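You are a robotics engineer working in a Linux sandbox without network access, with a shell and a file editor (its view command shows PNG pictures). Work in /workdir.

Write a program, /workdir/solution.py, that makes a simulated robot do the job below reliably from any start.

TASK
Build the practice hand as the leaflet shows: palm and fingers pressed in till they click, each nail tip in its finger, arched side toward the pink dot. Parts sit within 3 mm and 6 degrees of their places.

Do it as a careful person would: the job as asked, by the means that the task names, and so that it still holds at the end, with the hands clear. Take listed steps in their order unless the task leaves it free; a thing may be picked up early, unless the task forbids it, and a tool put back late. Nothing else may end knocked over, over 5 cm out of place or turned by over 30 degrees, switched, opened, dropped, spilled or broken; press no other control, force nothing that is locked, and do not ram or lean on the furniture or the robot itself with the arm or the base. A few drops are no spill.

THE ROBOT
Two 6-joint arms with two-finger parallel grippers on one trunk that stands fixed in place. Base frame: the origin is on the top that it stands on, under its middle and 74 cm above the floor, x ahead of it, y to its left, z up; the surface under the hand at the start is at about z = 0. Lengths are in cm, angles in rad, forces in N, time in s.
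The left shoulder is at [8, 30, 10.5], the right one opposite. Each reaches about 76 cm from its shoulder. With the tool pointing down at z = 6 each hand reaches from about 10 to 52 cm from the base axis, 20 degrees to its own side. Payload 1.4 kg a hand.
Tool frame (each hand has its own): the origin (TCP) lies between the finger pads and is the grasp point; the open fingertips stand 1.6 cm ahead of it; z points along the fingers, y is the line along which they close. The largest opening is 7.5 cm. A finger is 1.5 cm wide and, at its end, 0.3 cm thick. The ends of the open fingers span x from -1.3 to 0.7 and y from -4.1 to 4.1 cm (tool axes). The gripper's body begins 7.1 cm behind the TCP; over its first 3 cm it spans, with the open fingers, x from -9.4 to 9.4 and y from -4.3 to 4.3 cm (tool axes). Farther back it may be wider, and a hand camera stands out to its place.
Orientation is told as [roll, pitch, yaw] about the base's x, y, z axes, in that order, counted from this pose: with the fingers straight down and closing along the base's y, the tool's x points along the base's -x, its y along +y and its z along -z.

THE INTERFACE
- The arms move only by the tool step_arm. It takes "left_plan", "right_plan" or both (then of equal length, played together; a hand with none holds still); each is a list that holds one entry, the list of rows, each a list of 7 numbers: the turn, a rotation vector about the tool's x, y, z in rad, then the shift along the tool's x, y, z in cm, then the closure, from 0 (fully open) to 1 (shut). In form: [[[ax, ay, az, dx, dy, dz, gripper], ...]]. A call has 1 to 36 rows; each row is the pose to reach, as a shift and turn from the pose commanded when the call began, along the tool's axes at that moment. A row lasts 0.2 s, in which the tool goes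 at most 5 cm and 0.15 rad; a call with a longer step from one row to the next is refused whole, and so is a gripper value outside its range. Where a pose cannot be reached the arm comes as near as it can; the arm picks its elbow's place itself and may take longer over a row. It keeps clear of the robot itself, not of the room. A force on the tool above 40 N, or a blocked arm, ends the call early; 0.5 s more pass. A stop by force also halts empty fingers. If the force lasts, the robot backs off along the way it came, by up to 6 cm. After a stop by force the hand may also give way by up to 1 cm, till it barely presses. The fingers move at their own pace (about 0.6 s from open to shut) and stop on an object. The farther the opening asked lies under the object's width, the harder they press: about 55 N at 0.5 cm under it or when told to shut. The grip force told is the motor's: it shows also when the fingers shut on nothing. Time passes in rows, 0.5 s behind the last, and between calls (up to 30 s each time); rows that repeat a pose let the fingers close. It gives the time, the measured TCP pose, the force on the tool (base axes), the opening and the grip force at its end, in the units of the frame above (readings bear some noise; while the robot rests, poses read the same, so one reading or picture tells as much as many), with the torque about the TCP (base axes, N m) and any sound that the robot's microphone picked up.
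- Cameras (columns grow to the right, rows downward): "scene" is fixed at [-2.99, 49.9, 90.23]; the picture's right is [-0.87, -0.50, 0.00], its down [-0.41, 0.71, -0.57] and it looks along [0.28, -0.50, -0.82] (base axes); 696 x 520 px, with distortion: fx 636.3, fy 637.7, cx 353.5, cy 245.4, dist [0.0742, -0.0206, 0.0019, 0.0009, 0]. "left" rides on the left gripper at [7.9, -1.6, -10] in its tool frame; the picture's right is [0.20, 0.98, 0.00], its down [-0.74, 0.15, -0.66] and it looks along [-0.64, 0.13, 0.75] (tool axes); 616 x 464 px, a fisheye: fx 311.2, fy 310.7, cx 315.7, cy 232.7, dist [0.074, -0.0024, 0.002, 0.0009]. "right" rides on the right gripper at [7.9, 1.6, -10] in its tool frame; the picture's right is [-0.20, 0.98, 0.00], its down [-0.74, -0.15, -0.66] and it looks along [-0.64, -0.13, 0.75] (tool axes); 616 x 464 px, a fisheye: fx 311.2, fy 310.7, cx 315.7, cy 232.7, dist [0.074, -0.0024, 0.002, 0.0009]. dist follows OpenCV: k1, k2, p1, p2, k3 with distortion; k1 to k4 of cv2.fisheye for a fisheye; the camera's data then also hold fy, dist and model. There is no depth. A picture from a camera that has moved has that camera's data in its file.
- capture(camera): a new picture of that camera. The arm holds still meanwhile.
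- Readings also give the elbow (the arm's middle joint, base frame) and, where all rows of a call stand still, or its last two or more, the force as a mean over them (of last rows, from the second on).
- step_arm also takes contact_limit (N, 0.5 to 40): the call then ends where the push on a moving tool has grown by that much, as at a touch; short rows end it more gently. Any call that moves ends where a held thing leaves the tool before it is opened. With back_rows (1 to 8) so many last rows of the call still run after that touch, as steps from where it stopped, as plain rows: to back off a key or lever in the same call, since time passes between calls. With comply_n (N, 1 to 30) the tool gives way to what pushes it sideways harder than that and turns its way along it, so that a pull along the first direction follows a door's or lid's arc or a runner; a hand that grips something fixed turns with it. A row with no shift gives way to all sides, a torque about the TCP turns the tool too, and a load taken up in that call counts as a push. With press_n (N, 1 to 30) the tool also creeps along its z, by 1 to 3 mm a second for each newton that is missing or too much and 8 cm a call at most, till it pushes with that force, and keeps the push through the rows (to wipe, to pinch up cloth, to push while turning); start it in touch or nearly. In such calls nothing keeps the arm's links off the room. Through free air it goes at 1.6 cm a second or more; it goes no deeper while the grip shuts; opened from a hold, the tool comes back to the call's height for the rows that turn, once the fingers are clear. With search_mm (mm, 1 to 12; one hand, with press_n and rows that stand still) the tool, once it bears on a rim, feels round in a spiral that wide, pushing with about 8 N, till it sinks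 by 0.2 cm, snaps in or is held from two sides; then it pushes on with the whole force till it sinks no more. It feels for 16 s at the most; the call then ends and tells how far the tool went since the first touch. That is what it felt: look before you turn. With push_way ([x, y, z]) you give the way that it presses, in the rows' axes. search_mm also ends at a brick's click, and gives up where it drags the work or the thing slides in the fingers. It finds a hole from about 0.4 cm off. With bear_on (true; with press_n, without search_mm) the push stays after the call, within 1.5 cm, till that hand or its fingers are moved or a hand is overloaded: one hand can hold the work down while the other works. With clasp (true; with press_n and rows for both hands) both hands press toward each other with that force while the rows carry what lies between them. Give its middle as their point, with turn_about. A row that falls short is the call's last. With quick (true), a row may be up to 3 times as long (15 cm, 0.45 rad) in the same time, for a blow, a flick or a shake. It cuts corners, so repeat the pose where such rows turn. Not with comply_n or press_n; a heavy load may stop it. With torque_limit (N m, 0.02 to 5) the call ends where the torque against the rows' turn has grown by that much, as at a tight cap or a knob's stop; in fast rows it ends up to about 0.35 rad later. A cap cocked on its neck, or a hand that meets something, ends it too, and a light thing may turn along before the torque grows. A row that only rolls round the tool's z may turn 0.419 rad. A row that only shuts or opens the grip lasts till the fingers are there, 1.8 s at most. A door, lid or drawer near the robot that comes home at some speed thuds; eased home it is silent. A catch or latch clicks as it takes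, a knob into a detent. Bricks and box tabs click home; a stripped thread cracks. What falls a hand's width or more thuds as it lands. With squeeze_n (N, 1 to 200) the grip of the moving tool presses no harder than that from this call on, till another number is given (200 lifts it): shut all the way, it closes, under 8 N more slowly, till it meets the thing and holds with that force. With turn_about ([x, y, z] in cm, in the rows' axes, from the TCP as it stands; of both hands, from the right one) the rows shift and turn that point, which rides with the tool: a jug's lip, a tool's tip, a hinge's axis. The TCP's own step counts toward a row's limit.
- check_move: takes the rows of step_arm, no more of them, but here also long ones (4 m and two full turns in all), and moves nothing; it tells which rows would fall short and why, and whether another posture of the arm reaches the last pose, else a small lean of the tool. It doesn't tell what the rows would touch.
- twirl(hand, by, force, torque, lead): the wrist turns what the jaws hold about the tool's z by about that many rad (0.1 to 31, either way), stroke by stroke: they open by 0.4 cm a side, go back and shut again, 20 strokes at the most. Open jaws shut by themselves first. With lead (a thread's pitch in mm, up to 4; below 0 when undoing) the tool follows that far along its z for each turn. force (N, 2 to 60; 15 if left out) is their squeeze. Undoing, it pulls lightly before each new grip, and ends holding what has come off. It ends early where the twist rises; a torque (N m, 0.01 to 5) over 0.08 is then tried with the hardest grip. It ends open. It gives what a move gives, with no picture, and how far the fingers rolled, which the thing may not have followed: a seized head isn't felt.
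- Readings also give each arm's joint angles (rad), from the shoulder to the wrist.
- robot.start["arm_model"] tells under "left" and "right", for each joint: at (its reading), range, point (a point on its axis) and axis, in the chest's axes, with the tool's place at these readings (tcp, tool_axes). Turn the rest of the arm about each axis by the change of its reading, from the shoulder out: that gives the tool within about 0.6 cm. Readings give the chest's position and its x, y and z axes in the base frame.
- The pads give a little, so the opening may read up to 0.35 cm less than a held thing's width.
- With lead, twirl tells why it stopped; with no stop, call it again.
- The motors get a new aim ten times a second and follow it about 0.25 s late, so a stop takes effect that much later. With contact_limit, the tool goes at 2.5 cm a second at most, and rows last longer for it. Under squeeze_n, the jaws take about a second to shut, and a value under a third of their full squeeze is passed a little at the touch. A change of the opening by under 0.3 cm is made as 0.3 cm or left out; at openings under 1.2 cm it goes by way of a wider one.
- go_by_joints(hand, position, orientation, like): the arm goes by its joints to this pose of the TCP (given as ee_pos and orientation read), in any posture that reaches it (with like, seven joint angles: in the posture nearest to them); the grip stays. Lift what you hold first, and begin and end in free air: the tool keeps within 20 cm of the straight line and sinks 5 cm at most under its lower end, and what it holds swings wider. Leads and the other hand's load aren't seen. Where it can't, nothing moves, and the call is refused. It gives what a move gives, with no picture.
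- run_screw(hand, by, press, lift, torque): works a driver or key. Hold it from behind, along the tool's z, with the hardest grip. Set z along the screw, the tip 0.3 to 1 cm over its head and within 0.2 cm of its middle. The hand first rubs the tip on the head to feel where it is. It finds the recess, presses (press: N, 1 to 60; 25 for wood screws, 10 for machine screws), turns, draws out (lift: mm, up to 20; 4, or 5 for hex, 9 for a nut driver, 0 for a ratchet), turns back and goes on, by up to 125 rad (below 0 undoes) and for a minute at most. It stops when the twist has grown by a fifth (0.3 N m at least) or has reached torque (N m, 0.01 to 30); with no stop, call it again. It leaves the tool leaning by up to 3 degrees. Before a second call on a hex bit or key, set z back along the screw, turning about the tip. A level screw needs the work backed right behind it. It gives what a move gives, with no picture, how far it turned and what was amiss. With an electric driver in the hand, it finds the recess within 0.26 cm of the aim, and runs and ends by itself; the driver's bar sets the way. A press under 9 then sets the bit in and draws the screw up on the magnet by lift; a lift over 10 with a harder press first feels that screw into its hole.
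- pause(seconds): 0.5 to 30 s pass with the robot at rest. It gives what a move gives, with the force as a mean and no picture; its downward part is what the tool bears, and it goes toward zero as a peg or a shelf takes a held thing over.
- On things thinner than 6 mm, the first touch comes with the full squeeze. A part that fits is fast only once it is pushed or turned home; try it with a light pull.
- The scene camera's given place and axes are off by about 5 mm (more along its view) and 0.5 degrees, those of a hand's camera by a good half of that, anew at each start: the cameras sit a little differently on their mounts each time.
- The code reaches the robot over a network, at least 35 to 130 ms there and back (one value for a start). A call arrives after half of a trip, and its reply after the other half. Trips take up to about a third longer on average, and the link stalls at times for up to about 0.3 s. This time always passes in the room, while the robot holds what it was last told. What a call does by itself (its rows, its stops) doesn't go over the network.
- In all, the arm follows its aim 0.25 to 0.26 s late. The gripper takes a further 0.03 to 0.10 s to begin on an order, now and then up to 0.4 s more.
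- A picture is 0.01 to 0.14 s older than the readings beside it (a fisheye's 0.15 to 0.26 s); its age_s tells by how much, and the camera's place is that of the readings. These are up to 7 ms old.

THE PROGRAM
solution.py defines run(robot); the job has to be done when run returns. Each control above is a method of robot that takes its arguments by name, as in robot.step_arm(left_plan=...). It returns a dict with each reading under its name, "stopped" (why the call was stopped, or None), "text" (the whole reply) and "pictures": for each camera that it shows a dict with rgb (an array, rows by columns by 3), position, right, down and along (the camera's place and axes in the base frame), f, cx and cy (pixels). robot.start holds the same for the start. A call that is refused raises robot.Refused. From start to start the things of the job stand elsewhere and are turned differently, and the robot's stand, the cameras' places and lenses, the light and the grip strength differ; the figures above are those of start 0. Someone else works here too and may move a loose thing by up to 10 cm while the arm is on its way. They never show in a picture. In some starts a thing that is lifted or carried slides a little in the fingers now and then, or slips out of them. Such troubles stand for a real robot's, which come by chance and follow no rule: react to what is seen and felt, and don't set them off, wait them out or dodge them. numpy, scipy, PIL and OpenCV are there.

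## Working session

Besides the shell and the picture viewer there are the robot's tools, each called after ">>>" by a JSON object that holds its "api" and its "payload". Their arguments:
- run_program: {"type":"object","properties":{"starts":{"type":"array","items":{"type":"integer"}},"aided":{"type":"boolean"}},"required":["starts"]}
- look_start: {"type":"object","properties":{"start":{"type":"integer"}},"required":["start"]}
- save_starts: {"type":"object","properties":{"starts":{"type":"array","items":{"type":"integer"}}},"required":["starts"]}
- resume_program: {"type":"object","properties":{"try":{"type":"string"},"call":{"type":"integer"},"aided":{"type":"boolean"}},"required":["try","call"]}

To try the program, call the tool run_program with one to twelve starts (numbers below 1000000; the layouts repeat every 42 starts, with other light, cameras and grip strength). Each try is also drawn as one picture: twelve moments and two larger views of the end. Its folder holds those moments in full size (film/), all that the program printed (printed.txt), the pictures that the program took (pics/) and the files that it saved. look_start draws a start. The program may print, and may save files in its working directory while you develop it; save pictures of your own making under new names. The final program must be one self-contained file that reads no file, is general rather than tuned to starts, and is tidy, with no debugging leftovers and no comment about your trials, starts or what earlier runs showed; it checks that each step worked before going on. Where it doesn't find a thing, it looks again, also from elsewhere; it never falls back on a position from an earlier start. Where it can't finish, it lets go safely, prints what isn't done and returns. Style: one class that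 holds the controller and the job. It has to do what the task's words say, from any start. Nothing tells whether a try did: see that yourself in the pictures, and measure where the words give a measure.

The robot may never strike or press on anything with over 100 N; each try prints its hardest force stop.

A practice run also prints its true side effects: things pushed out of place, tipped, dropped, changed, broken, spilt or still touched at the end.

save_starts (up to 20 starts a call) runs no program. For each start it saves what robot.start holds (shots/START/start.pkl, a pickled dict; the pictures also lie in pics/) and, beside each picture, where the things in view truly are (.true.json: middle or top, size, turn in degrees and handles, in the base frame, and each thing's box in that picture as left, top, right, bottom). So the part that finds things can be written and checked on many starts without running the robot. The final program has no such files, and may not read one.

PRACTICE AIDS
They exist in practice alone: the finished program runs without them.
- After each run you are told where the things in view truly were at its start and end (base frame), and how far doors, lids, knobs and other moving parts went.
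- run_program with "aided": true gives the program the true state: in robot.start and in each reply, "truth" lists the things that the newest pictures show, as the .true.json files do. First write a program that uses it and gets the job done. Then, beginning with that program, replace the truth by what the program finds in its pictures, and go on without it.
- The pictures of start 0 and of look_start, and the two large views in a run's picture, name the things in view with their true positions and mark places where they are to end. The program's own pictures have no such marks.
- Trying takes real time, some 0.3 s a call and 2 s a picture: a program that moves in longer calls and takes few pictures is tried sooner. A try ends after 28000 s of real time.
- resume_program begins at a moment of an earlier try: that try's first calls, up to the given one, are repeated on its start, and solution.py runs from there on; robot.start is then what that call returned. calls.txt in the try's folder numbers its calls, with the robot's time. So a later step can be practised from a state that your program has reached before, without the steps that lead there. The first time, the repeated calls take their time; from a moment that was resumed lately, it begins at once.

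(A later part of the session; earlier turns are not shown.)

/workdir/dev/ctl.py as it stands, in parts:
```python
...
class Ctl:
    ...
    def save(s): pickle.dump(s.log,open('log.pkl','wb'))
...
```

```bash
cd /workdir/dev; cat p57_find.py | grep -v '# DEV$'
```

```text
    # ------------------------------------------------------------ finding

    def hidden(self, pic, points, near, support=None):
        """Pixels of points, and which of them are out of sight, far off or over 14 cm from `near`."""
        eye = self.where(self.cameras[pic["name"]])
        balls = [self.arm_balls(arm, arm.q)[:JAW_BALLS if arm.name == pic["name"] else None]
                 for arm in self.arms.values()]
        balls += [carried(self.where(t), t.kind.balls) for t in self.found() if t is not support] + [filled(ROBOT_BODY)]
        balls = carried(inv(eye), np.vstack(balls) + [0, 0, 0, 0.35]).astype(np.float32)
        local = app(inv(eye), points).astype(np.float32)
        pixels = project(pic, local)
        hidden = ~in_picture(pic, pixels) | (local[:, 2] < 1) | (norm(local) > 2 * eye[2, 3])
        if near is not None:
            hidden |= norm((points - near)[:, :2]) > 14
        if support is not None:
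            hidden |= distance(placed(support.kind.prisms, self.where(support))[0], points) > 4
        for k in np.array_split(np.flatnonzero(~hidden), 20):
            hidden[k] = behind_balls(local[k], balls)
        return pixels, hidden

    def flattened(self, pic, near, support):
        """A picture laid flat on the table or on a support's top: the height, the colours and which cells show."""
        level = 0.0 if support is None else 2 * support.kind.prisms[0].half[2]
        pixels, hidden = self.hidden(pic, np.stack(grid(TABLE_X, TABLE_Y, [level]), -1), near, support)
        shape = len(TABLE_X), len(TABLE_Y)
        return level, sample(pic["soft"], pixels.reshape(*shape, 2)), ~hidden.reshape(shape)

    def supports(self):
        return [thing for thing in self.found() if thing.name in SUPPORTS]

    def lay_found(self, thing, T, far, turned):
        solids = [placed(support.kind.prisms, self.where(support))[0] for support in self.supports()]
        leaning = thing.fell and gap_to_prisms(carried(T, thing.kind.balls), solids) < 0.4
        T = T @ HALF_TURN if T[:3, 0] @ thing.pointing < 0 else T
        rolled = 0.2 if thing.kind.tamps else 0.01 if thing.kind.slot is None else 2.5 * turned
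        self.lay(thing, T, far, turned, rolled, 0.15 if leaning else 0.004)
        thing.may_have_rolled, thing.ways = thing.kind.rolls, np.zeros(4) if thing.kind.tamps else None

    def settled(self, thing, T, eye):
        """The pose in which a thing that shows at T from `eye` rests on the table, or leans on a support's edge."""
        middle = app(T, thing.kind.balls[:, :3]).mean(0)
        tilts = np.stack(grid(np.linspace(-0.6, 0.6, 25), np.linspace(-0.6, 0.6, 25), [0]), -1)
        poses = shift(*middle) @ pose(rexp(tilts)) @ shift(*-middle) @ T
        corners, floors = app(poses, thing.kind.mesh.corners[::2]), 0.0
        for support in self.supports():
            solid = placed(support.kind.prisms, self.where(support))[0]
            over = distance(solid, corners * [1, 1, 0] + solid.half[2] * Z) < -0.1
            floors = np.maximum(floors, 2 * solid.half[2] * over)
        lifts = (floors - corners[..., 2]).max(-1)
        k = (lifts + 0.3 * norm(tilts)).argmin()
        return shift(*lifts[k] * (eye - middle) / (eye - middle)[2]) @ poses[k]

    def sightings(self, pic, thing, maps):
        """Where a thing may be in a picture: the merit, the quality of its outline, the thing and its pose."""
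        eye, tried, finds = self.where(self.cameras[pic["name"]])[:3, 3], [], []
        for level, colours, shown in maps:
            signs = (evidence(colours, thing.kind.tone) * shown).astype(np.float32)
            tried += [(score, shift(0, 0, level) @ T, False)
                      for score, T in candidates(signs, thing.kind, eye - level * Z)]
        if thing.name == "stand":
            tried = [(score, self.toward_dot(pic, T), False) for score, T, _ in tried[:3]]
        for score, T, _ in tried * thing.fell:
            leaning = self.settled(thing, T, eye)
            tried += [(score, leaning, True)] * int(leaning[2, :3] @ T[2, :3] < np.cos(0.07))
        for score, T, leans in tried:
            if T is not None:
                self.lay_found(thing, T, 0.3, 0.12)
                family = self.family(thing)
                fit = self.match([pic], family)
                quality = np.mean([self.quality(fit, thing), self.quality(fit, *family)])
                T = thing.T @ nudge(fit.change[thing.slot])
                finds.append((score + 2 * quality, quality, thing, self.settled(thing, T, eye) if leans else T))
        thing.T = None
        return finds

    def toward_dot(self, pic, T):
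        """Turns a pose of the stand to where its pink dot shows; None if it doesn't."""
        poses = T @ pose(rz(np.radians(range(0, 360, 3))))
        pixels = project(pic, app(inv(self.where(self.cameras[pic["name"]])) @ poses,
                                  oval(0.5, 0.9, 1.37, 0, -4.42, 8)))
        pink = (likeness(sample(pic["soft"], pixels), PINK) * in_picture(pic, pixels)).mean(1)
        return None if pink.max() < 0.4 else poses[pink.argmax() * (pink[0] < 0.6 * pink.max())]

    def check_dot(self, pic, stand):
        turned = self.toward_dot(pic, stand.T)
        if turned is not None and not np.allclose(turned, stand.T):
            self.reframe(stand, inv(stand.T) @ turned)
            self.loosen(stand, 0.1 * np.eye(6)[5])

    def search(self, pic, things, near=None):
        """Looks for things on the table in a picture, all over it or within 14 cm of a point.

        Earlier finds vie with the new ones, unless the picture shows their place from near by.
        """
        before, finds = [thing.T if thing.parent is None else None for thing in things], []
        for thing in things:
            thing.T, thing.sure = None, False
        maps = [self.flattened(pic, near, support)
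                for support in [None] + self.supports() * any(t.fell for t in things)]
        for thing, last in zip(things, before):
            if last is not None and (near is None
                                     or self.hidden(pic, app(last, thing.kind.balls[:, :3]), near)[1].mean() > 0.3):
                finds.append((thing.merit * (near is None), 1.0, thing, last))
            finds += self.sightings(pic, thing, maps if thing.fell else maps[:1])
        for merit, quality, thing, T in sorted(finds, key=lambda find: -find[0]):
            taken = [s for other in self.found() for s in placed(other.kind.prisms, self.where(other))]
            if thing.T is None and quality > 0.58 and gap_to_prisms(carried(T, thing.kind.balls), taken) > -0.4:
                self.lay_found(thing, T, 0.4, 0.05)
                thing.merit = merit

    def search_leaflet(self, pic):
        """The leaflet is a printed sheet behind the stand; it leans back from an edge with bare table before it."""
        light, green = np.log(pic["soft"].mean(-1) + 15), greenness(pic["soft"])
        printed = cv2.blur((abs(cv2.GaussianBlur(light, (0, 0), 2.5) - light) > 0.1).astype(np.float32), (31, 31))
        signs = np.dstack([(1 - green) * np.clip(15 * printed - 0.3, -0.3, 1) - green, green]).astype(np.float32)
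        x, up = grid(np.linspace(-20, 20, 7), [0.8, 4, 9, 15])
        sheet = np.c_[x, np.outer(up, [np.sin(0.47), np.cos(0.47)])]
        border = np.vstack([np.c_[np.linspace(-21, 21, 12), np.full(12, -1.0), np.zeros(12)],
                            [[x, y, 0] for x in (-22.5, 22.5) for y in (0, 1, 2)]])
        into, best = inv(self.where(self.cameras[pic["name"]])), np.array([0, 19, 0])
        for spans, counts in (([48, 15, 0.45], (49, 31, 19)), ([2, 1.5, 0.06], (11, 11, 11))):
            places = best + np.stack(grid(*[np.linspace(-span, span, n) for span, n in zip(spans, counts)]), -1)
            poses, scores = self.things["stand"].T @ pose(rz(places[:, 2]), places * [1, 1, 0]), 0
            for layer, points in enumerate((sheet, border)):
                pixels = project(pic, app(into @ poses, points))
                scores = scores + (sample(signs, pixels)[..., layer] * in_picture(pic, pixels)).mean(1)
            scores *= unit(inv(into @ poses)[:, :3, 3]) @ rx(-0.47) @ Y < -0.4
            best = places[scores.argmax()]
        return scores.max(), poses[scores.argmax()]

    def find_leaflet(self):
        best = (0.0, self.things["stand"].T @ shift(20, 20, 0))
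        for arm in [self.arms["right"], self.arms["left"]] * 2:
            points = app(best[1], np.stack(grid([-23, -10, 10, 23], [0], [0, 10]), -1))
            if self.watch(arm, points, (32, 48), (0.3, 0.9), prefer=lambda ways: -ways @ best[1][:3, 1]):
                self.settle()
                pic = self.capture(arm.name)
                best = max(best, self.search_leaflet(pic), key=lambda find: find[0])
            self.park(arm)
            if best[0] > 1.6:
                break
        if best[0] > 1.2:
            self.lay(self.things["leaflet"], best[1], 1.0, 0.04)
            self.unseen = [s for s in self.unseen if s is not LEAFLET_ZONE]

    def look_at(self, points, reach, dips, ignore=(), prefer=None):
        """A picture of some points by the nearest free hand that can see them; None if none can."""
        for arm in sorted(self.arms.values(), key=lambda arm: norm(points.mean(0) - shoulder(arm.name))):
            if arm.held is None:
                self.park(self.other(arm))
                self.ready_jaws(arm, max(arm.opening, 3.0))
                if self.watch(arm, points, reach, dips, ignore, prefer=prefer):
                    self.settle()
                    return self.capture(arm.name)
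        return None

    def hunt(self, things, first):
        """Looks over the table from one place after another, beginning near a point, till things are found."""
        spots = sorted(np.stack(grid([14.0, 34, 54], [-36.0, -12, 12, 36], [0]), -1),
                       key=lambda spot: norm(spot - first))
        views = [(first * [1, 1, 0], 10, 26)] + [(first * [1, 1, 0], 5, 17)] * 2 * things[0].fell
        high, low = ([(spot, 10, far) for spot in spots] for far in (26, 22))
        for spot, radius, far in views + high + views + low:
            missing = [thing for thing in things if thing.T is None]
            pic = missing and self.look_at(spot + oval(radius, radius, 0, count=8), (far, far + 10), (0.8, 1.5))
            missing += [t for t in self.found() if t.parent is None and not t.sure and t.kind.tone != GREY
                        and any(t.kind.tone == lost.kind.tone for lost in missing)]
            for group in ([t for t in missing if not t.kind.holds], [t for t in missing if t.kind.holds]):
                if pic and group:
                    self.search(pic, group)

    def find(self, thing, attempt):
        """Looks down on a thing that lies on the table, after a hunt for it if it is lost; tells whether it showed."""
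        if not self.is_found(thing):
            self.hunt([thing], thing.last)
        if not self.is_found(thing):
            return False
        known, by_its_end = thing.T, bool(thing.kind.tamps)
        thing.last, along = known[:3, 3], known[:3, 2]
        near = 16 - 3 * by_its_end + 8 * self.is_rack(thing)
        pic = self.look_at(app(thing.T, thing.kind.balls[:, :3]), (near, near + 8 + 3 * (attempt + by_its_end)),
                           (0.6, 1.4),
                           self.family(thing), lambda ways: by_its_end * (2 * abs(ways @ along) - 0.3 * ways @ along))
        if pic is None:
            return False
        if thing.name == "stand" and self.recognise([pic], thing, self.family(thing), SLIGHT):
            return True
        twins = [t for t in self.things.values() if t.parent is None and t is not thing and t.kind.slot is not None]
        self.search(pic, [thing] + twins * (thing.kind.slot is not None and not thing.fell), thing.last)
        if self.is_found(thing):
            return self.recognise([pic], thing, self.family(thing), SLIGHT)
        if thing.name == "stand" or by_its_end:  # the stand stays an obstacle, and a nail may just show badly
            self.lay_found(thing, known, 0.4, 0.05)
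        if by_its_end and not self.recognise([pic], thing, [thing], SLIGHT):
            thing.T = None
        return by_its_end and self.is_found(thing)

    def shows_in_rack(self, part):
        """Takes a look from the side at the rack that a part is thought to stand in."""
        family = self.family(part)
        points = np.vstack([app(self.where(thing), thing.kind.balls[:, :3]) for thing in [part] + family])
        pic = self.look_at(points, (16, 24), (0.35, 0.8), family)
        if pic is None or not self.recognise([pic], part.parent, family, SLIGHT):
            return False
        self.check_way(part.parent)
        self.check_lean(part)
        return self.quality(self.fit, part) > 0.44

    def locate(self, part):
        """Makes sure of a part's place from near by, and hunts for it if it isn't there."""
        misses = 0
        for attempt in range(6):
            root = part.parent or part
            if not self.find(root, attempt):
                if not self.is_found(root) and attempt > 1:
                    break
            elif part is root or self.shows_in_rack(part):
                root.sure = True
                return self.check_roll(part)
            elif misses == 1:
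                self.lose(part)
            else:
                misses += 1
        if part.T is None and part.name in RACKED:  # the next try looks in its rack once more
            rack, T = RACKED[part.name]
            self.put(part, self.things[rack], T, IN_SEAT)
            part.parent.sure = False
        raise Trouble(f"the {part.name} wasn't found", 5)

    def calibrate_arm(self, arm):
        """Learns an arm's errors by looking at the stand from several sides."""
        stand, sides = self.things["stand"], []
        for _ in range(9):
            points = app(self.where(stand), np.vstack([oval(6, 6, 1, count=8), [[0, 0, 7], [0, -4.4, 1.5]]]))
            if len(sides) < 5 and self.watch(arm, points, (20, 30), (0.5, 1.4), [stand], prefer=lambda ways: 2 * np.min(
                    [norm(ways - side) for side in sides or [-Z]], 0)):
                self.settle()
                pic = self.capture(arm.name)
                fit = self.match([pic], [stand])
                self.correct(fit.change)
                again = self.match([pic], [stand], fit.change)
                if self.quality(again, stand) > 0.6:
                    self.accept(again)
                    self.check_dot(pic, stand)
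                    sides.append(unit(self.where(self.cameras[arm.name])[:3, 3] - points.mean(0)))
                else:
                    self.correct(-fit.change)
        self.park(arm)

    def survey(self):
        """Calibrates the cameras and the arms, and finds all the things."""
        for hand in SIDE:
            self.balance(self.develop(hand, self.lenses[hand]))
        self.follow({hand: np.vstack([self.line(arm, shift(-3, 0, 5) @ self.where(arm)), self.rest_postures(arm)[0]])
                     for hand, arm in self.arms.items()})
        self.calibrate_cameras()
        stand = self.things["stand"]
        self.hunt([stand], np.array([32.0, 8, 0]))
        if stand.T is None:
            raise Trouble("the stand wasn't found")
        self.lay(stand, stand.T, 2.5, 0.08)
        self.unseen = [LOW_THINGS, LEAFLET_ZONE, *placed([BACK_WALL], stand.T)]
        for arm in self.arms.values():
            self.park(self.other(arm))
            self.calibrate_arm(arm)
        stand.sure = True
        self.find_leaflet()
        self.hunt([thing for thing in self.things.values() if thing.parent is None and thing.name != "leaflet"],
                  stand.T[:3, 3])
        self.unseen = [s for s in self.unseen if s is not LOW_THINGS]
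```

```bash
cd /workdir; python - <<'E'
import glob
from PIL import Image, ImageDraw
W,H=410,309
sheet=Image.new('RGB',(W*4,H*3))
fs=sorted(glob.glob('runs/053_start295/pics/*.png')+glob.glob('runs/053_start295/pics/*.jpg')); print(len(fs),fs[-3:])
pick=[fs[int(x*(len(fs)-1))] for x in (0.2,0.24,0.28,0.32,0.36,0.42,0.5,0.6)]+fs[-4:]
for k,f in enumerate(pick):
    im=Image.open(f).convert('RGB').resize((W,H)); ImageDraw.Draw(im).text((4,4),f.split('/')[-1],fill=(255,255,0)); sheet.paste(im,(W*(k%4),H*(k//4)))
sheet.save('out/a.png')
E
```

```text
238 ['runs/053_start295/pics/906_left.png', 'runs/053_start295/pics/909_left.png', 'runs/053_start295/pics/912_left.png']
```

View /workdir/out/a.png

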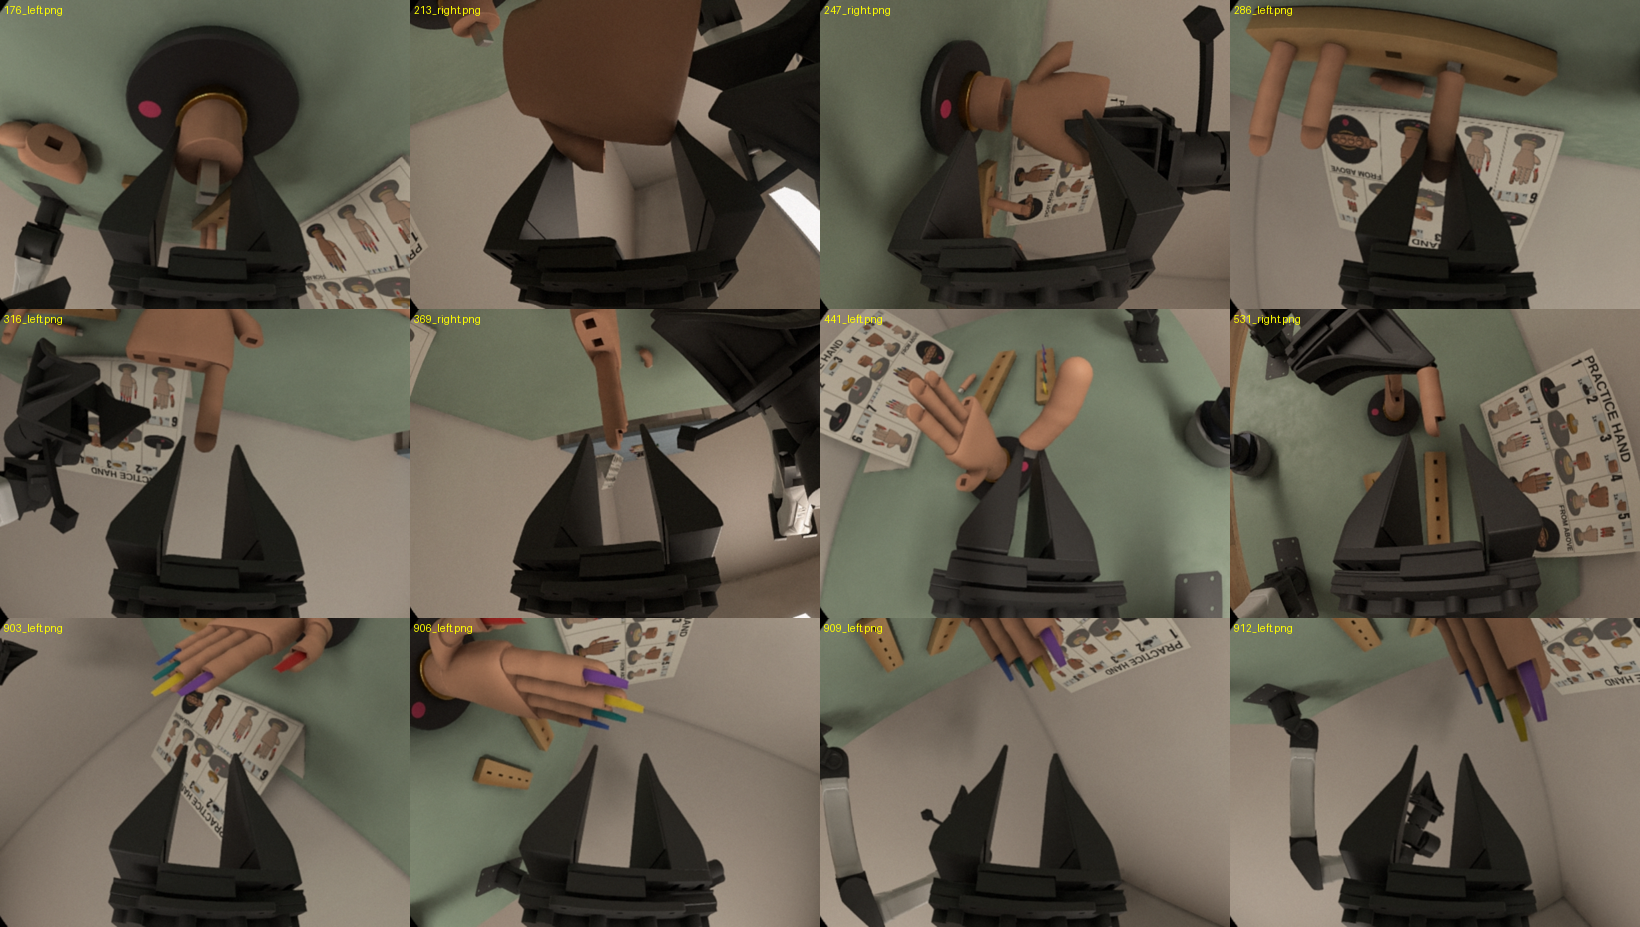

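View /workdir/runs/053_start300/film.png

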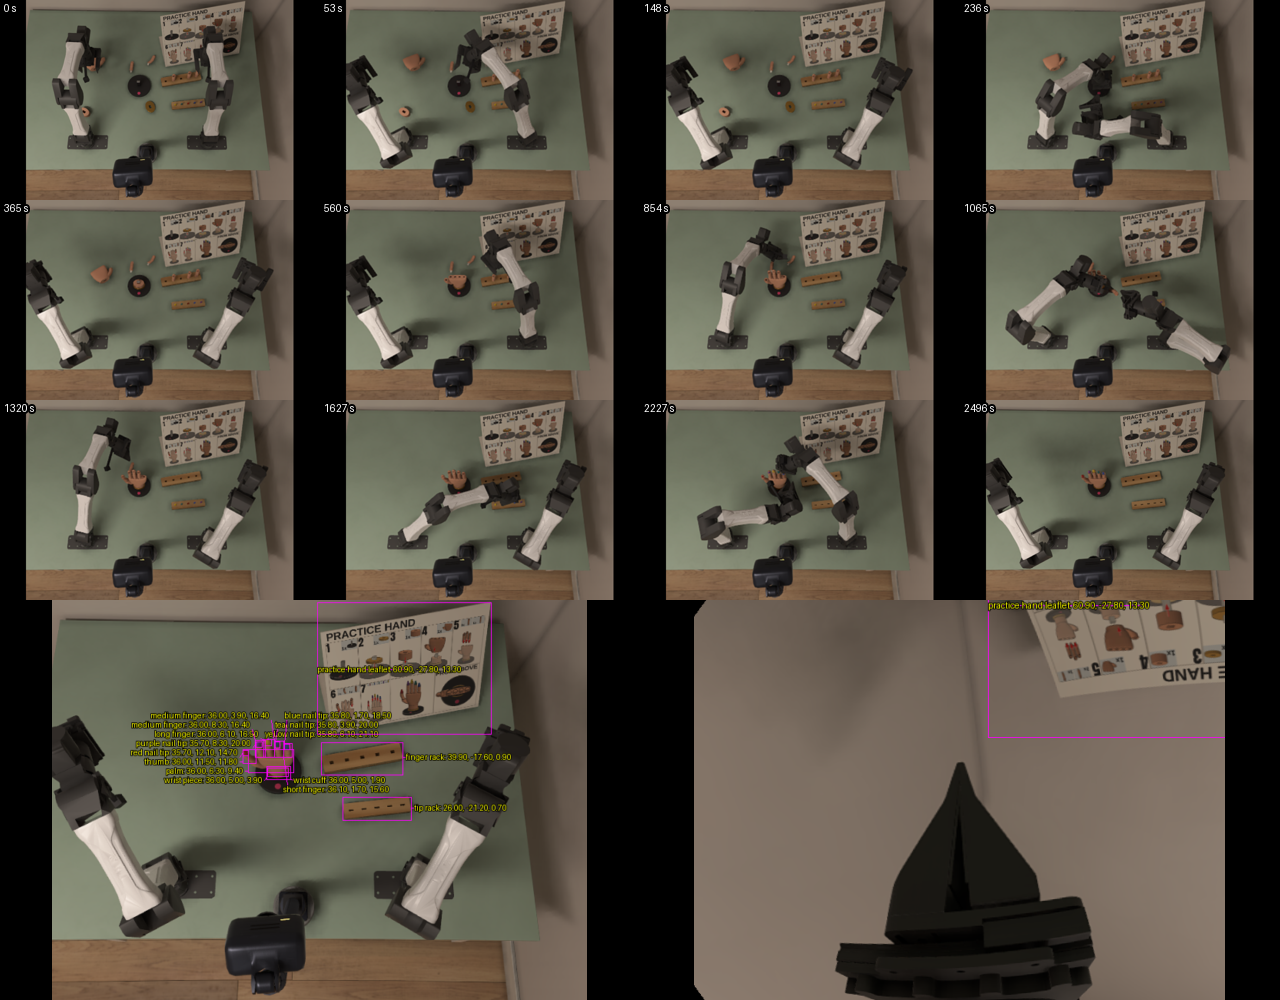

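>>> {"api": "run_program", "payload": {"starts": [542,584,517,520,538,524,526,528,532,536,518,525]}}

```text
start 542: the program ran to its end; ended at 2106 s after 971 calls; force stops 0; side effects: none; picture: runs/054_start542/film.png
truly, at the start (base frame, cm): wrist cuff middle [8.2, 12.8, 0.5], turned 118.0 degrees; wrist piece middle [18.9, 24.3, 1.5], turned 149.0 degrees; yellow nail tip middle [14.3, -9.7, 2.2], turned -96.0 degrees; purple nail tip middle [13.0, -23.2, 2.2], turned -96.0 degrees; teal nail tip middle [14.0, -13.1, 2.2], turned -96.0 degrees; blue nail tip middle [13.3, -19.9, 2.2], turned -96.0 degrees; red nail tip middle [13.6, -16.5, 2.2], turned -96.0 degrees; palm middle [34.3, 31.1, 1.7], turned -15.0 degrees; long finger middle [31.1, -31.6, 5.3], turned -90.0 degrees; medium finger middle [31.0, -19.0, 4.8], turned -90.0 degrees; medium finger middle [31.0, -27.4, 4.8], turned -90.0 degrees; short finger middle [9.8, -3.7, 0.9], turned -123.0 degrees; thumb middle [27.7, -11.7, 1.0], turned 135.0 degrees; practice hand leaflet middle [54.6, -28.6, 13.3], turned -81.0 degrees; finger rack middle [31.0, -23.2, 0.9], turned -90.0 degrees; tip rack middle [13.6, -16.5, 0.7], turned -96.0 degrees
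truly, at the end (base frame, cm): wrist cuff middle [26.0, 0.0, 1.9], turned 89.0 degrees; wrist piece middle [26.0, 0.0, 3.9], turned -90.0 degrees; yellow nail tip middle [25.7, 1.1, 21.1], turned -90.0 degrees; purple nail tip middle [25.7, 3.3, 20.0], turned -91.0 degrees; teal nail tip middle [25.7, -1.1, 20.0], turned -91.0 degrees; blue nail tip middle [25.7, -3.3, 18.5], turned -90.0 degrees; red nail tip middle [25.7, 7.1, 14.7], turned -90.0 degrees; palm middle [26.0, 1.3, 9.4], turned -90.0 degrees; long finger middle [26.0, 1.1, 16.9], turned -90.0 degrees; medium finger middle [26.0, 3.3, 16.4], turned -91.0 degrees; medium finger middle [26.0, -1.1, 16.4], turned -91.0 degrees; short finger middle [26.0, -3.3, 15.6], turned -90.0 degrees; thumb middle [26.0, 6.5, 11.8], turned -90.0 degrees; practice hand leaflet middle [54.6, -28.6, 13.3], turned -81.0 degrees; finger rack middle [30.9, -23.2, 0.9], turned -89.0 degrees
The hand is built.

start 584: the program ran to its end; ended at 2041 s after 967 calls; force stops 0; side effects: none; picture: runs/054_start584/film.png
truly, at the start (base frame, cm): wrist cuff middle [8.2, 12.8, 0.5], turned 118.0 degrees; wrist piece middle [18.9, 24.3, 1.5], turned 149.0 degrees; yellow nail tip middle [14.3, -9.7, 2.2], turned -96.0 degrees; purple nail tip middle [13.0, -23.2, 2.2], turned -96.0 degrees; teal nail tip middle [14.0, -13.1, 2.2], turned -96.0 degrees; blue nail tip middle [13.3, -19.9, 2.2], turned -96.0 degrees; red nail tip middle [13.6, -16.5, 2.2], turned -96.0 degrees; palm middle [34.3, 31.1, 1.7], turned -15.0 degrees; long finger middle [31.1, -31.6, 5.3], turned -90.0 degrees; medium finger middle [31.0, -19.0, 4.8], turned -90.0 degrees; medium finger middle [31.0, -27.4, 4.8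], turned -90.0 degrees; short finger middle [9.8, -3.7, 0.9], turned -123.0 degrees; thumb middle [27.7, -11.7, 1.0], turned 135.0 degrees; practice hand leaflet middle [54.6, -28.6, 13.3], turned -81.0 degrees; finger rack middle [31.0, -23.2, 0.9], turned -90.0 degrees; tip rack middle [13.6, -16.5, 0.7], turned -96.0 degrees
truly, at the end (base frame, cm): wrist cuff middle [26.0, 0.0, 1.9], turned 90.0 degrees; wrist piece middle [26.0, 0.0, 3.9], turned -90.0 degrees; yellow nail tip middle [25.7, 1.1, 21.1], turned -90.0 degrees; purple nail tip middle [25.7, 3.3, 20.0], turned -91.0 degrees; teal nail tip middle [25.7, -1.1, 20.0], turned -90.0 degrees; blue nail tip middle [25.7, -3.3, 18.5], turned -90.0 degrees; red nail tip middle [25.7, 7.1, 14.7], turned -89.0 degrees; palm middle [26.0, 1.3, 9.4], turned -90.0 degrees; long finger middle [26.0, 1.1, 16.9], turned -90.0 degrees; medium finger middle [26.0, 3.3, 16.4], turned -91.0 degrees; medium finger middle [26.0, -1.1, 16.4], turned -90.0 degrees; short finger middle [26.0, -3.3, 15.6], turned -90.0 degrees; thumb middle [26.0, 6.5, 11.8], turned -89.0 degrees; practice hand leaflet middle [54.6, -28.6, 13.3], turned -81.0 degrees; finger rack middle [31.1, -23.2, 0.9], turned -89.0 degrees
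The hand is built.

start 517: the program ran to its end; ended at 2275 s after 1125 calls; force stops 0; side effects: none; picture: runs/054_start517/film.png
truly, at the start (base frame, cm): wrist cuff middle [48.3, 33.2, 0.5], turned 93.0 degrees; wrist piece middle [31.2, 45.7, 1.5], turned 27.0 degrees; yellow nail tip middle [34.7, 3.4, 2.2], turned -99.0 degrees; purple nail tip middle [32.5, -10.0, 2.2], turned -99.0 degrees; teal nail tip middle [34.2, 0.1, 2.2], turned -99.0 degrees; blue nail tip middle [33.1, -6.6, 2.2], turned -99.0 degrees; red nail tip middle [33.6, -3.3, 2.2], turned -99.0 degrees; palm middle [15.4, 49.2, 1.7], turned -139.0 degrees; long finger middle [41.4, -6.9, 5.3], turned -103.0 degrees; medium finger middle [44.2, 5.3, 4.8], turned -103.0 degrees; medium finger middle [42.3, -2.9, 4.8], turned -103.0 degrees; short finger middle [15.3, 5.0, 0.9], turned -47.0 degrees; thumb middle [49.2, 20.1, 0.9], turned -171.0 degrees; hand stand middle [36.0, 25.0, 3.8], turned -90.0 degrees; tip rack middle [33.6, -3.3, 0.7], turned -99.0 degrees; finger rack middle [43.3, 1.2, 0.9], turned -103.0 degrees
truly, at the end (base frame, cm): wrist cuff middle [36.1, 24.8, 1.9], turned -87.0 degrees; wrist piece middle [36.1, 24.8, 3.9], turned -87.0 degrees; yellow nail tip middle [35.7, 25.8, 21.1], turned -87.0 degrees; purple nail tip middle [35.6, 28.0, 20.0], turned -86.0 degrees; teal nail tip middle [35.9, 23.6, 20.0], turned -87.0 degrees; blue nail tip middle [36.0, 21.4, 18.5], turned -87.0 degrees; red nail tip middle [35.4, 31.8, 14.7], turned -85.0 degrees; palm middle [36.0, 26.0, 9.4], turned -87.0 degrees; long finger middle [36.0, 25.8, 16.9], turned -87.0 degrees; medium finger middle [35.9, 28.0, 16.4], turned -86.0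 degrees; medium finger middle [36.1, 23.6, 16.4], turned -87.0 degrees; short finger middle [36.3, 21.4, 15.6], turned -87.0 degrees; thumb middle [35.7, 31.3, 11.8], turned -85.0 degrees; hand stand middle [36.1, 24.7, 3.8], turned -87.0 degrees
palm: the palm doesn't go into its place
The hand is built.

start 520: the program ran to its end; ended at 1902 s after 919 calls; force stops 0; side effects: none; picture: runs/054_start520/film.png
truly, at the start (base frame, cm): wrist cuff middle [22.7, 21.3, 0.5], turned 14.0 degrees; wrist piece middle [33.2, 34.9, 1.5], turned -65.0 degrees; palm middle [44.9, 29.9, 1.7], turned -78.0 degrees; long finger middle [45.6, -12.4, 5.3], turned -69.0 degrees; medium finger middle [41.1, -0.6, 4.8], turned -69.0 degrees; medium finger middle [44.1, -8.5, 4.8], turned -69.0 degrees; short finger middle [45.9, -24.5, 0.9], turned 118.0 degrees; thumb middle [24.4, -16.0, 0.9], turned 97.0 degrees; hand stand middle [36.0, 15.0, 3.8], turned -90.0 degrees; finger rack middle [42.6, -4.5, 0.9], turned -69.0 degrees; tip rack middle [22.8, 1.9, 0.7], turned -76.0 degrees; practice hand leaflet middle [65.1, -0.2, 13.3], turned -89.0 degrees
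truly, at the end (base frame, cm): wrist cuff middle [36.0, 15.0, 1.9], turned -90.0 degrees; wrist piece middle [36.0, 15.0, 3.9], turned -89.0 degrees; yellow nail tip middle [35.8, 16.1, 21.1], turned -92.0 degrees; purple nail tip middle [35.8, 18.3, 20.0], turned -90.0 degrees; teal nail tip middle [35.8, 13.9, 20.0], turned -91.0 degrees; blue nail tip middle [35.7, 11.7, 18.5], turned -91.0 degrees; red nail tip middle [35.7, 22.1, 14.7], turned -88.0 degrees; palm middle [36.0, 16.3, 9.4], turned -90.0 degrees; long finger middle [36.0, 16.1, 16.9], turned -92.0 degrees; medium finger middle [36.0, 18.3, 16.4], turned -90.0 degrees; medium finger middle [36.0, 13.9, 16.4], turned -91.0 degrees; short finger middle [36.0, 11.7, 15.6], turned -91.0 degrees; thumb middle [36.0, 21.5, 11.8], turned -88.0 degrees
palm: no free way for the right arm
The hand is built.

start 538: the program ran to its end; ended at 1817 s after 888 calls; force stops 0; side effects: none; picture: runs/054_start538/film.png
truly, at the start (base frame, cm): wrist cuff middle [22.4, 18.6, 0.5], turned 14.0 degrees; wrist piece middle [28.4, 52.2, 1.5], turned -63.0 degrees; yellow nail tip middle [26.2, -1.0, 2.2], turned -98.0 degrees; purple nail tip middle [24.4, -14.5, 2.2], turned -98.0 degrees; teal nail tip middle [25.7, -4.3, 2.2], turned -98.0 degrees; blue nail tip middle [24.8, -11.1, 2.2], turned -98.0 degrees; red nail tip middle [25.3, -7.7, 2.2], turned -98.0 degrees; palm middle [23.9, 31.8, 1.7], turned -45.0 degrees; long finger middle [41.3, -13.8, 5.3], turned -89.0 degrees; medium finger middle [41.1, -1.2, 4.8], turned -89.0 degrees; medium finger middle [41.2, -9.6, 4.8], turned -89.0 degrees; short finger middle [54.3, -0.9, 0.9], turned -57.0 degrees; thumb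 middle [54.2, 7.7, 0.9], turned -96.0 degrees; hand stand middle [36.0, 15.0, 3.8], turned -90.0 degrees; finger rack middle [41.2, -5.4, 0.9], turned -89.0 degrees; tip rack middle [25.3, -7.7, 0.7], turned -98.0 degrees
truly, at the end (base frame, cm): wrist cuff middle [36.1, 15.0, 1.9], turned 89.0 degrees; wrist piece middle [36.0, 15.0, 3.9], turned 91.0 degrees; yellow nail tip middle [35.7, 16.1, 21.1], turned -89.0 degrees; purple nail tip middle [35.7, 18.3, 20.0], turned -91.0 degrees; teal nail tip middle [35.7, 13.9, 20.0], turned -90.0 degrees; blue nail tip middle [35.8, 11.7, 18.5], turned -87.0 degrees; red nail tip middle [35.7, 22.1, 14.7], turned -89.0 degrees; palm middle [36.0, 16.3, 9.4], turned -90.0 degrees; long finger middle [36.0, 16.1, 16.9], turned -89.0 degrees; medium finger middle [36.0, 18.3, 16.4], turned -91.0 degrees; medium finger middle [36.0, 13.9, 16.4], turned -90.0 degrees; short finger middle [36.0, 11.7, 15.6], turned -87.0 degrees; thumb middle [36.0, 21.5, 11.8], turned -89.0 degrees; hand stand middle [36.0, 15.0, 3.8], turned -90.0 degrees
cuff: the jaws didn't close on the cuff
The hand is built.

start 524: the program ran to its end; ended at 2143 s after 1017 calls; force stops 0; side effects: none; picture: runs/054_start524/film.png
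truly, at the start (base frame, cm): wrist cuff middle [53.2, 9.3, 0.5], turned -69.0 degrees; wrist piece middle [38.4, 8.2, 1.5], turned 105.0 degrees; yellow nail tip middle [26.7, -23.2, 2.2], turned -100.0 degrees; purple nail tip middle [24.3, -36.5, 2.2], turned -100.0 degrees; teal nail tip middle [26.1, -26.5, 2.2], turned -100.0 degrees; blue nail tip middle [24.9, -33.2, 2.2], turned -100.0 degrees; red nail tip middle [25.5, -29.9, 2.2], turned -100.0 degrees; palm middle [13.2, -15.7, 1.7], turned -44.0 degrees; long finger middle [34.8, -36.0, 5.3], turned -108.0 degrees; medium finger middle [38.6, -24.0, 4.8], turned -108.0 degrees; medium finger middle [36.0, -32.0, 4.8], turned -108.0 degrees; short finger middle [45.0, -31.4, 0.9], turned -177.0 degrees; thumb middle [37.7, -44.9, 0.9], turned 83.0 degrees; finger rack middle [37.3, -28.0, 0.9], turned -108.0 degrees; tip rack middle [25.5, -29.9, 0.7], turned -100.0 degrees; practice hand leaflet middle [62.0, -32.3, 13.3], turned -84.0 degrees
truly, at the end (base frame, cm): wrist cuff middle [31.0, -5.0, 1.9], turned -90.0 degrees; wrist piece middle [31.0, -5.0, 3.9], turned 91.0 degrees; yellow nail tip middle [30.8, -3.9, 21.1], turned -89.0 degrees; purple nail tip middle [30.7, -1.7, 20.0], turned -91.0 degrees; blue nail tip middle [30.8, -8.3, 18.5], turned -89.0 degrees; red nail tip middle [30.7, 2.1, 14.7], turned -90.0 degrees; palm middle [31.0, -3.7, 9.4], turned -90.0 degrees; long finger middle [31.0, -3.9, 16.9], turned -89.0 degrees; medium finger middle [31.0, -1.7, 16.4], turned -91.0 degrees; medium finger middle [31.0, -6.1, 16.4], turned -89.0 degrees; short finger middle [31.0, -8.3, 15.6], turned -89.0 degrees; thumb middle [31.0, 1.5, 11.8], turned -90.0 degrees; tip rack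 middle [25.3, -29.8, 0.7], turned -99.0 degrees; finger rack middle [37.3, -28.0, 0.9], turned -107.0 degrees; practice hand leaflet middle [62.0, -32.3, 13.3], turned -84.0 degrees
The hand is built.

start 526: the program ran to its end; ended at 2432 s after 1066 calls; force stops 0; side effects: none; picture: runs/054_start526/film.png
truly, at the start (base frame, cm): wrist cuff middle [47.4, -4.6, 0.5], turned -109.0 degrees; wrist piece middle [17.3, 31.3, 1.5], turned 109.0 degrees; yellow nail tip middle [24.7, -11.8, 2.2], turned -120.0 degrees; purple nail tip middle [17.9, -23.5, 2.2], turned -120.0 degrees; teal nail tip middle [23.0, -14.7, 2.2], turned -120.0 degrees; blue nail tip middle [19.6, -20.6, 2.2], turned -120.0 degrees; red nail tip middle [21.3, -17.6, 2.2], turned -120.0 degrees; palm middle [34.2, 16.0, 1.7], turned 134.0 degrees; long finger middle [31.8, -35.9, 5.3], turned -89.0 degrees; medium finger middle [31.7, -23.3, 4.8], turned -89.0 degrees; medium finger middle [31.8, -31.7, 4.8], turned -89.0 degrees; short finger middle [37.4, -42.7, 0.9], turned 26.0 degrees; thumb middle [11.8, 6.6, 0.9], turned 3.0 degrees; finger rack middle [31.7, -27.5, 0.9], turned -89.0 degrees; practice hand leaflet middle [60.3, -33.1, 13.3], turned -105.0 degrees; tip rack middle [21.3, -17.6, 0.7], turned -120.0 degrees
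truly, at the end (base frame, cm): wrist cuff middle [31.0, 0.0, 1.9], turned -90.0 degrees; wrist piece middle [31.0, 0.0, 3.9], turned -90.0 degrees; yellow nail tip middle [30.7, 1.1, 21.1], turned -91.0 degrees; purple nail tip middle [30.7, 3.3, 20.0], turned -91.0 degrees; teal nail tip middle [30.8, -1.1, 20.0], turned -90.0 degrees; blue nail tip middle [30.8, -3.3, 18.5], turned -89.0 degrees; red nail tip middle [30.7, 7.1, 14.7], turned -89.0 degrees; palm middle [31.0, 1.3, 9.4], turned -89.0 degrees; long finger middle [31.0, 1.1, 16.9], turned -91.0 degrees; medium finger middle [31.0, 3.3, 16.4], turned -91.0 degrees; medium finger middle [31.0, -1.1, 16.4], turned -90.0 degrees; short finger middle [31.1, -3.3, 15.6], turned -90.0 degrees; thumb middle [31.0, 6.5, 11.8], turned -89.0 degrees; finger rack middle [31.7, -27.5, 0.9], turned -89.0 degrees; practice hand leaflet middle [60.3, -33.1, 13.3], turned -105.0 degrees; tip rack middle [21.5, -17.9, 0.7], turned -120.0 degrees
red nail: the red nail doesn't slide into its place
The hand is built.

start 528: the program ran to its end; ended at 2458 s after 1138 calls; force stops 0; side effects: none; picture: runs/054_start528/film.png
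truly, at the start (base frame, cm): wrist cuff middle [36.6, 7.6, 0.5], turned -15.0 degrees; wrist piece middle [28.1, 25.6, 1.5], turned 92.0 degrees; purple nail tip middle [23.7, -35.9, 2.2], turned -73.0 degrees; teal nail tip middle [20.7, -26.2, 2.2], turned -73.0 degrees; blue nail tip middle [22.7, -32.7, 2.2], turned -73.0 degrees; red nail tip middle [21.7, -29.4, 2.2], turned -73.0 degrees; palm middle [22.3, 5.7, 1.7], turned 0.0 degrees; long finger middle [46.8, -38.1, 5.3], turned -88.0 degrees; medium finger middle [46.4, -25.5, 4.8], turned -88.0 degrees; medium finger middle [46.7, -33.9, 4.8], turned -88.0 degrees; short finger middle [31.2, -45.1, 0.9], turned -36.0 degrees; thumb middle [35.0, -18.4, 0.9], turned 14.0 degrees; finger rack middle [46.5, -29.7, 0.9], turned -88.0 degrees; tip rack middle [21.7, -29.4, 0.7], turned -73.0 degrees; practice hand leaflet middle [64.5, -36.1, 13.3], turned -89.0 degrees; hand stand middle [36.0, -5.0, 3.8], turned -90.0 degrees
truly, at the end (base frame, cm): wrist cuff middle [36.0, -5.0, 1.9], turned -89.0 degrees; wrist piece middle [36.0, -5.0, 3.9], turned 90.0 degrees; yellow nail tip middle [35.8, -3.9, 21.1], turned -90.0 degrees; purple nail tip middle [35.7, -1.6, 20.0], turned -88.0 degrees; teal nail tip middle [35.8, -6.1, 20.0], turned -90.0 degrees; blue nail tip middle [35.8, -8.3, 18.5], turned -89.0 degrees; red nail tip middle [35.7, 2.1, 14.7], turned -88.0 degrees; palm middle [36.0, -3.7, 9.4], turned -90.0 degrees; long finger middle [36.0, -3.9, 16.9], turned -90.0 degrees; medium finger middle [36.0, -1.7, 16.4], turned -88.0 degrees; medium finger middle [36.1, -6.1, 16.4], turned -90.0 degrees; short finger middle [36.1, -8.3, 15.6], turned -89.0 degrees; thumb middle [36.0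, 1.6, 11.8], turned -88.0 degrees; tip rack middle [21.9, -29.3, 0.7], turned -72.0 degrees; finger rack middle [46.6, -29.7, 0.9], turned -88.0 degrees; practice hand leaflet middle [64.5, -36.1, 13.3], turned -89.0 degrees
thumb: no room for the left arm
blue nail: the blue nail doesn't go into its place
blue nail: the blue nail doesn't go into its place
The hand is built.

start 532: the program ran to its end; ended at 2127 s after 1024 calls; force stops 0; side effects: none; picture: runs/054_start532/film.png
truly, at the start (base frame, cm): wrist cuff middle [34.8, 11.8, 0.5], turned -140.0 degrees; wrist piece middle [44.9, 18.1, 1.5], turned -97.0 degrees; yellow nail tip middle [14.8, -13.4, 2.2], turned -59.0 degrees; purple nail tip middle [21.8, -25.1, 2.2], turned -59.0 degrees; teal nail tip middle [16.6, -16.3, 2.2], turned -59.0 degrees; blue nail tip middle [20.1, -22.1, 2.2], turned -59.0 degrees; red nail tip middle [18.3, -19.2, 2.2], turned -59.0 degrees; palm middle [50.3, 0.6, 1.7], turned -170.0 degrees; long finger middle [42.1, -41.3, 5.3], turned -85.0 degrees; medium finger middle [40.9, -28.8, 4.8], turned -85.0 degrees; medium finger middle [41.7, -37.1, 4.8], turned -85.0 degrees; short finger middle [55.3, -32.7, 0.9], turned -48.0 degrees; thumb middle [51.5, -20.7, 0.9], turned -57.0 degrees; finger rack middle [41.3, -32.9, 0.9], turned -85.0 degrees; tip rack middle [18.3, -19.2, 0.7], turned -59.0 degrees; hand stand middle [36.0, -5.0, 3.8], turned -90.0 degrees
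truly, at the end (base frame, cm): wrist cuff middle [36.0, -5.0, 1.9], turned 91.0 degrees; wrist piece middle [36.0, -5.0, 3.9], turned -90.0 degrees; yellow nail tip middle [35.8, -3.9, 21.1], turned -90.0 degrees; purple nail tip middle [35.8, -1.7, 20.0], turned -90.0 degrees; teal nail tip middle [35.7, -6.1, 20.0], turned -91.0 degrees; blue nail tip middle [35.7, -8.3, 18.5], turned -91.0 degrees; red nail tip middle [35.7, 2.1, 14.7], turned -88.0 degrees; palm middle [36.0, -3.7, 9.4], turned -90.0 degrees; long finger middle [36.0, -3.9, 16.9], turned -90.0 degrees; medium finger middle [36.0, -1.7, 16.4], turned -90.0 degrees; medium finger middle [36.0, -6.1, 16.4], turned -91.0 degrees; short finger middle [36.0, -8.3, 15.6], turned -91.0 degrees; thumb middle [36.0, 1.6, 11.8], turned -88.0 degrees; finger rack middle [41.3, -32.9, 0.9], turned -85.0 degrees; tip rack middle [18.4, -19.4, 0.7], turned -59.0 degrees
ring finger: the right arm was stopped: None
The hand is built.

start 536: the program ran to its end; ended at 1906 s after 915 calls; force stops 0; side effects: none; picture: runs/054_start536/film.png
truly, at the start (base frame, cm): wrist cuff middle [15.8, 8.0, 0.5], turned -36.0 degrees; wrist piece middle [15.9, 23.5, 1.5], turned -13.0 degrees; yellow nail tip middle [24.5, -19.9, 2.2], turned -74.0 degrees; purple nail tip middle [28.2, -33.0, 2.2], turned -74.0 degrees; teal nail tip middle [25.4, -23.2, 2.2], turned -74.0 degrees; blue nail tip middle [27.3, -29.7, 2.2], turned -74.0 degrees; red nail tip middle [26.4, -26.5, 2.2], turned -74.0 degrees; palm middle [42.2, 17.1, 1.7], turned 101.0 degrees; long finger middle [35.3, -32.7, 5.3], turned -95.0 degrees; medium finger middle [36.4, -20.2, 4.8], turned -95.0 degrees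; medium finger middle [35.7, -28.6, 4.8], turned -95.0 degrees; short finger middle [19.0, -1.2, 0.9], turned 139.0 degrees; thumb middle [43.4, -5.0, 0.9], turned -25.0 degrees; finger rack middle [36.1, -24.4, 0.9], turned -95.0 degrees; tip rack middle [26.4, -26.5, 0.7], turned -74.0 degrees; practice hand leaflet middle [59.2, -30.9, 13.3], turned -90.0 degrees
truly, at the end (base frame, cm): wrist cuff middle [31.1, -5.0, 1.9], turned -91.0 degrees; wrist piece middle [31.0, -5.0, 3.9], turned 90.0 degrees; yellow nail tip middle [30.7, -3.8, 21.1], turned -90.0 degrees; purple nail tip middle [30.7, -1.7, 20.0], turned -92.0 degrees; teal nail tip middle [30.7, -6.1, 20.0], turned -90.0 degrees; blue nail tip middle [30.7, -8.3, 18.5], turned -90.0 degrees; red nail tip middle [30.7, 2.1, 14.7], turned -88.0 degrees; palm middle [31.0, -3.7, 9.4], turned -90.0 degrees; long finger middle [31.0, -3.9, 16.9], turned -90.0 degrees; medium finger middle [31.0, -1.7, 16.4], turned -92.0 degrees; medium finger middle [31.0, -6.1, 16.4], turned -90.0 degrees; short finger middle [31.0, -8.3, 15.6], turned -90.0 degrees; thumb middle [31.0, 1.6, 11.8], turned -88.0 degrees; tip rack middle [26.3, -26.5, 0.7], turned -75.0 degrees; finger rack middle [36.0, -24.4, 0.9], turned -95.0 degrees; practice hand leaflet middle [59.2, -30.9, 13.3], turned -90.0 degrees
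The hand is built.

start 518: the program ran to its end; ended at 1786 s after 872 calls; force stops 0; side effects: none; picture: runs/054_start518/film.png
truly, at the start (base frame, cm): wrist cuff middle [29.8, 20.9, 0.5], turned -2.0 degrees; wrist piece middle [34.8, 29.9, 1.5], turned -130.0 degrees; yellow nail tip middle [11.1, -9.5, 2.2], turned -65.0 degrees; purple nail tip middle [17.0, -21.8, 2.2], turned -65.0 degrees; teal nail tip middle [12.6, -12.6, 2.2], turned -65.0 degrees; blue nail tip middle [15.5, -18.7, 2.2], turned -65.0 degrees; red nail tip middle [14.1, -15.6, 2.2], turned -65.0 degrees; palm middle [42.6, 7.5, 1.7], turned 62.0 degrees; long finger middle [31.3, -22.6, 5.3], turned -128.0 degrees; medium finger middle [39.0, -12.6, 4.8], turned -128.0 degrees; medium finger middle [33.9, -19.3, 4.8], turned -128.0 degrees; short finger middle [29.5, -34.3, 0.9], turned -68.0 degrees; thumb middle [13.1, 18.5, 0.9], turned 170.0 degrees; finger rack middle [36.4, -15.9, 0.9], turned -128.0 degrees; hand stand middle [26.0, 10.0, 3.8], turned -90.0 degrees; practice hand leaflet middle [61.4, -7.7, 13.3], turned -90.0 degrees
truly, at the end (base frame, cm): wrist cuff middle [26.0, 10.0, 1.9], turned -89.0 degrees; wrist piece middle [26.0, 10.0, 3.9], turned 91.0 degrees; yellow nail tip middle [25.7, 11.1, 21.1], turned -90.0 degrees; purple nail tip middle [25.7, 13.3, 20.0], turned -91.0 degrees; teal nail tip middle [25.7, 8.9, 20.0], turned -90.0 degrees; blue nail tip middle [25.7, 6.7, 18.5], turned -90.0 degrees; palm middle [26.0, 11.3, 9.4], turned -90.0 degrees; long finger middle [26.0, 11.1, 16.9], turned -90.0 degrees; medium finger middle [26.0, 13.3, 16.4], turned -91.0 degrees; medium finger middle [26.0, 8.9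, 16.4], turned -90.0 degrees; short finger middle [26.0, 6.7, 15.6], turned -90.0 degrees; thumb middle [26.0, 16.5, 11.8], turned -88.0 degrees; finger rack middle [36.5, -15.9, 0.9], turned -128.0 degrees
short finger: the short finger isn't where it was
The hand is built.

start 525: the program ran to its end; ended at 1889 s after 891 calls; force stops 0; side effects: none; picture: runs/054_start525/film.png
truly, at the start (base frame, cm): wrist cuff middle [28.1, 26.9, 0.5], turned -57.0 degrees; wrist piece middle [39.3, 14.4, 1.5], turned -149.0 degrees; yellow nail tip middle [24.3, -16.6, 2.2], turned -93.0 degrees; purple nail tip middle [23.5, -30.1, 2.2], turned -93.0 degrees; teal nail tip middle [24.1, -20.0, 2.2], turned -93.0 degrees; blue nail tip middle [23.7, -26.7, 2.2], turned -93.0 degrees; red nail tip middle [23.9, -23.3, 2.2], turned -93.0 degrees; palm middle [57.3, 7.0, 1.7], turned 69.0 degrees; long finger middle [37.0, -36.5, 5.3], turned -95.0 degrees; medium finger middle [38.1, -24.0, 4.8], turned -95.0 degrees; medium finger middle [37.4, -32.4, 4.8], turned -95.0 degrees; short finger middle [49.1, -29.5, 0.9], turned -19.0 degrees; thumb middle [23.6, 6.3, 0.9], turned -122.0 degrees; finger rack middle [37.7, -28.2, 0.9], turned -95.0 degrees; tip rack middle [23.9, -23.3, 0.7], turned -93.0 degrees; practice hand leaflet middle [66.1, -26.0, 13.3], turned -104.0 degrees
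truly, at the end (base frame, cm): wrist cuff middle [36.0, -5.0, 1.9], turned -89.0 degrees; wrist piece middle [36.0, -5.0, 3.9], turned 91.0 degrees; yellow nail tip middle [35.7, -3.9, 21.1], turned -91.0 degrees; purple nail tip middle [35.7, -1.7, 20.0], turned -90.0 degrees; teal nail tip middle [35.8, -6.1, 20.0], turned -89.0 degrees; blue nail tip middle [35.8, -8.3, 18.5], turned -90.0 degrees; red nail tip middle [35.7, 2.1, 14.7], turned -89.0 degrees; palm middle [36.0, -3.7, 9.4], turned -89.0 degrees; long finger middle [36.0, -3.9, 16.9], turned -91.0 degrees; medium finger middle [36.0, -1.7, 16.4], turned -90.0 degrees; medium finger middle [36.0, -6.1, 16.4], turned -89.0 degrees; short finger middle [36.1, -8.3, 15.6], turned -90.0 degrees; thumb middle [35.9, 1.5, 11.8], turned -89.0 degrees; finger rack middle [37.7, -28.2, 0.9], turned -95.0 degrees; tip rack middle [24.2, -23.6, 0.7], turned -94.0 degrees
The hand is built.
```

```bash
cd /workdir; cmp solution.py dev/sol_v4.py && echo same; python - <<'E'
import glob
from PIL import Image, ImageDraw
W,H=462,348
sheet=Image.new('RGB',(W*3,H*4))
for r,s in enumerate((524,518)):
    fs=sorted(glob.glob(f'runs/054_start{s}/pics/*.png'),key=lambda f:int(f.split('/')[-1].split('_')[0]))[-6:]
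    for k,f in enumerate(fs):
        im=Image.open(f).convert('RGB').rotate(180).resize((W,H)); ImageDraw.Draw(im).text((4,4),f'{s} '+f.split('/')[-1],fill=(255,255,0)); sheet.paste(im,(W*(k%3),H*(2*r+k//3)))
sheet.save('out/a.png')
E
```

```text
same
```

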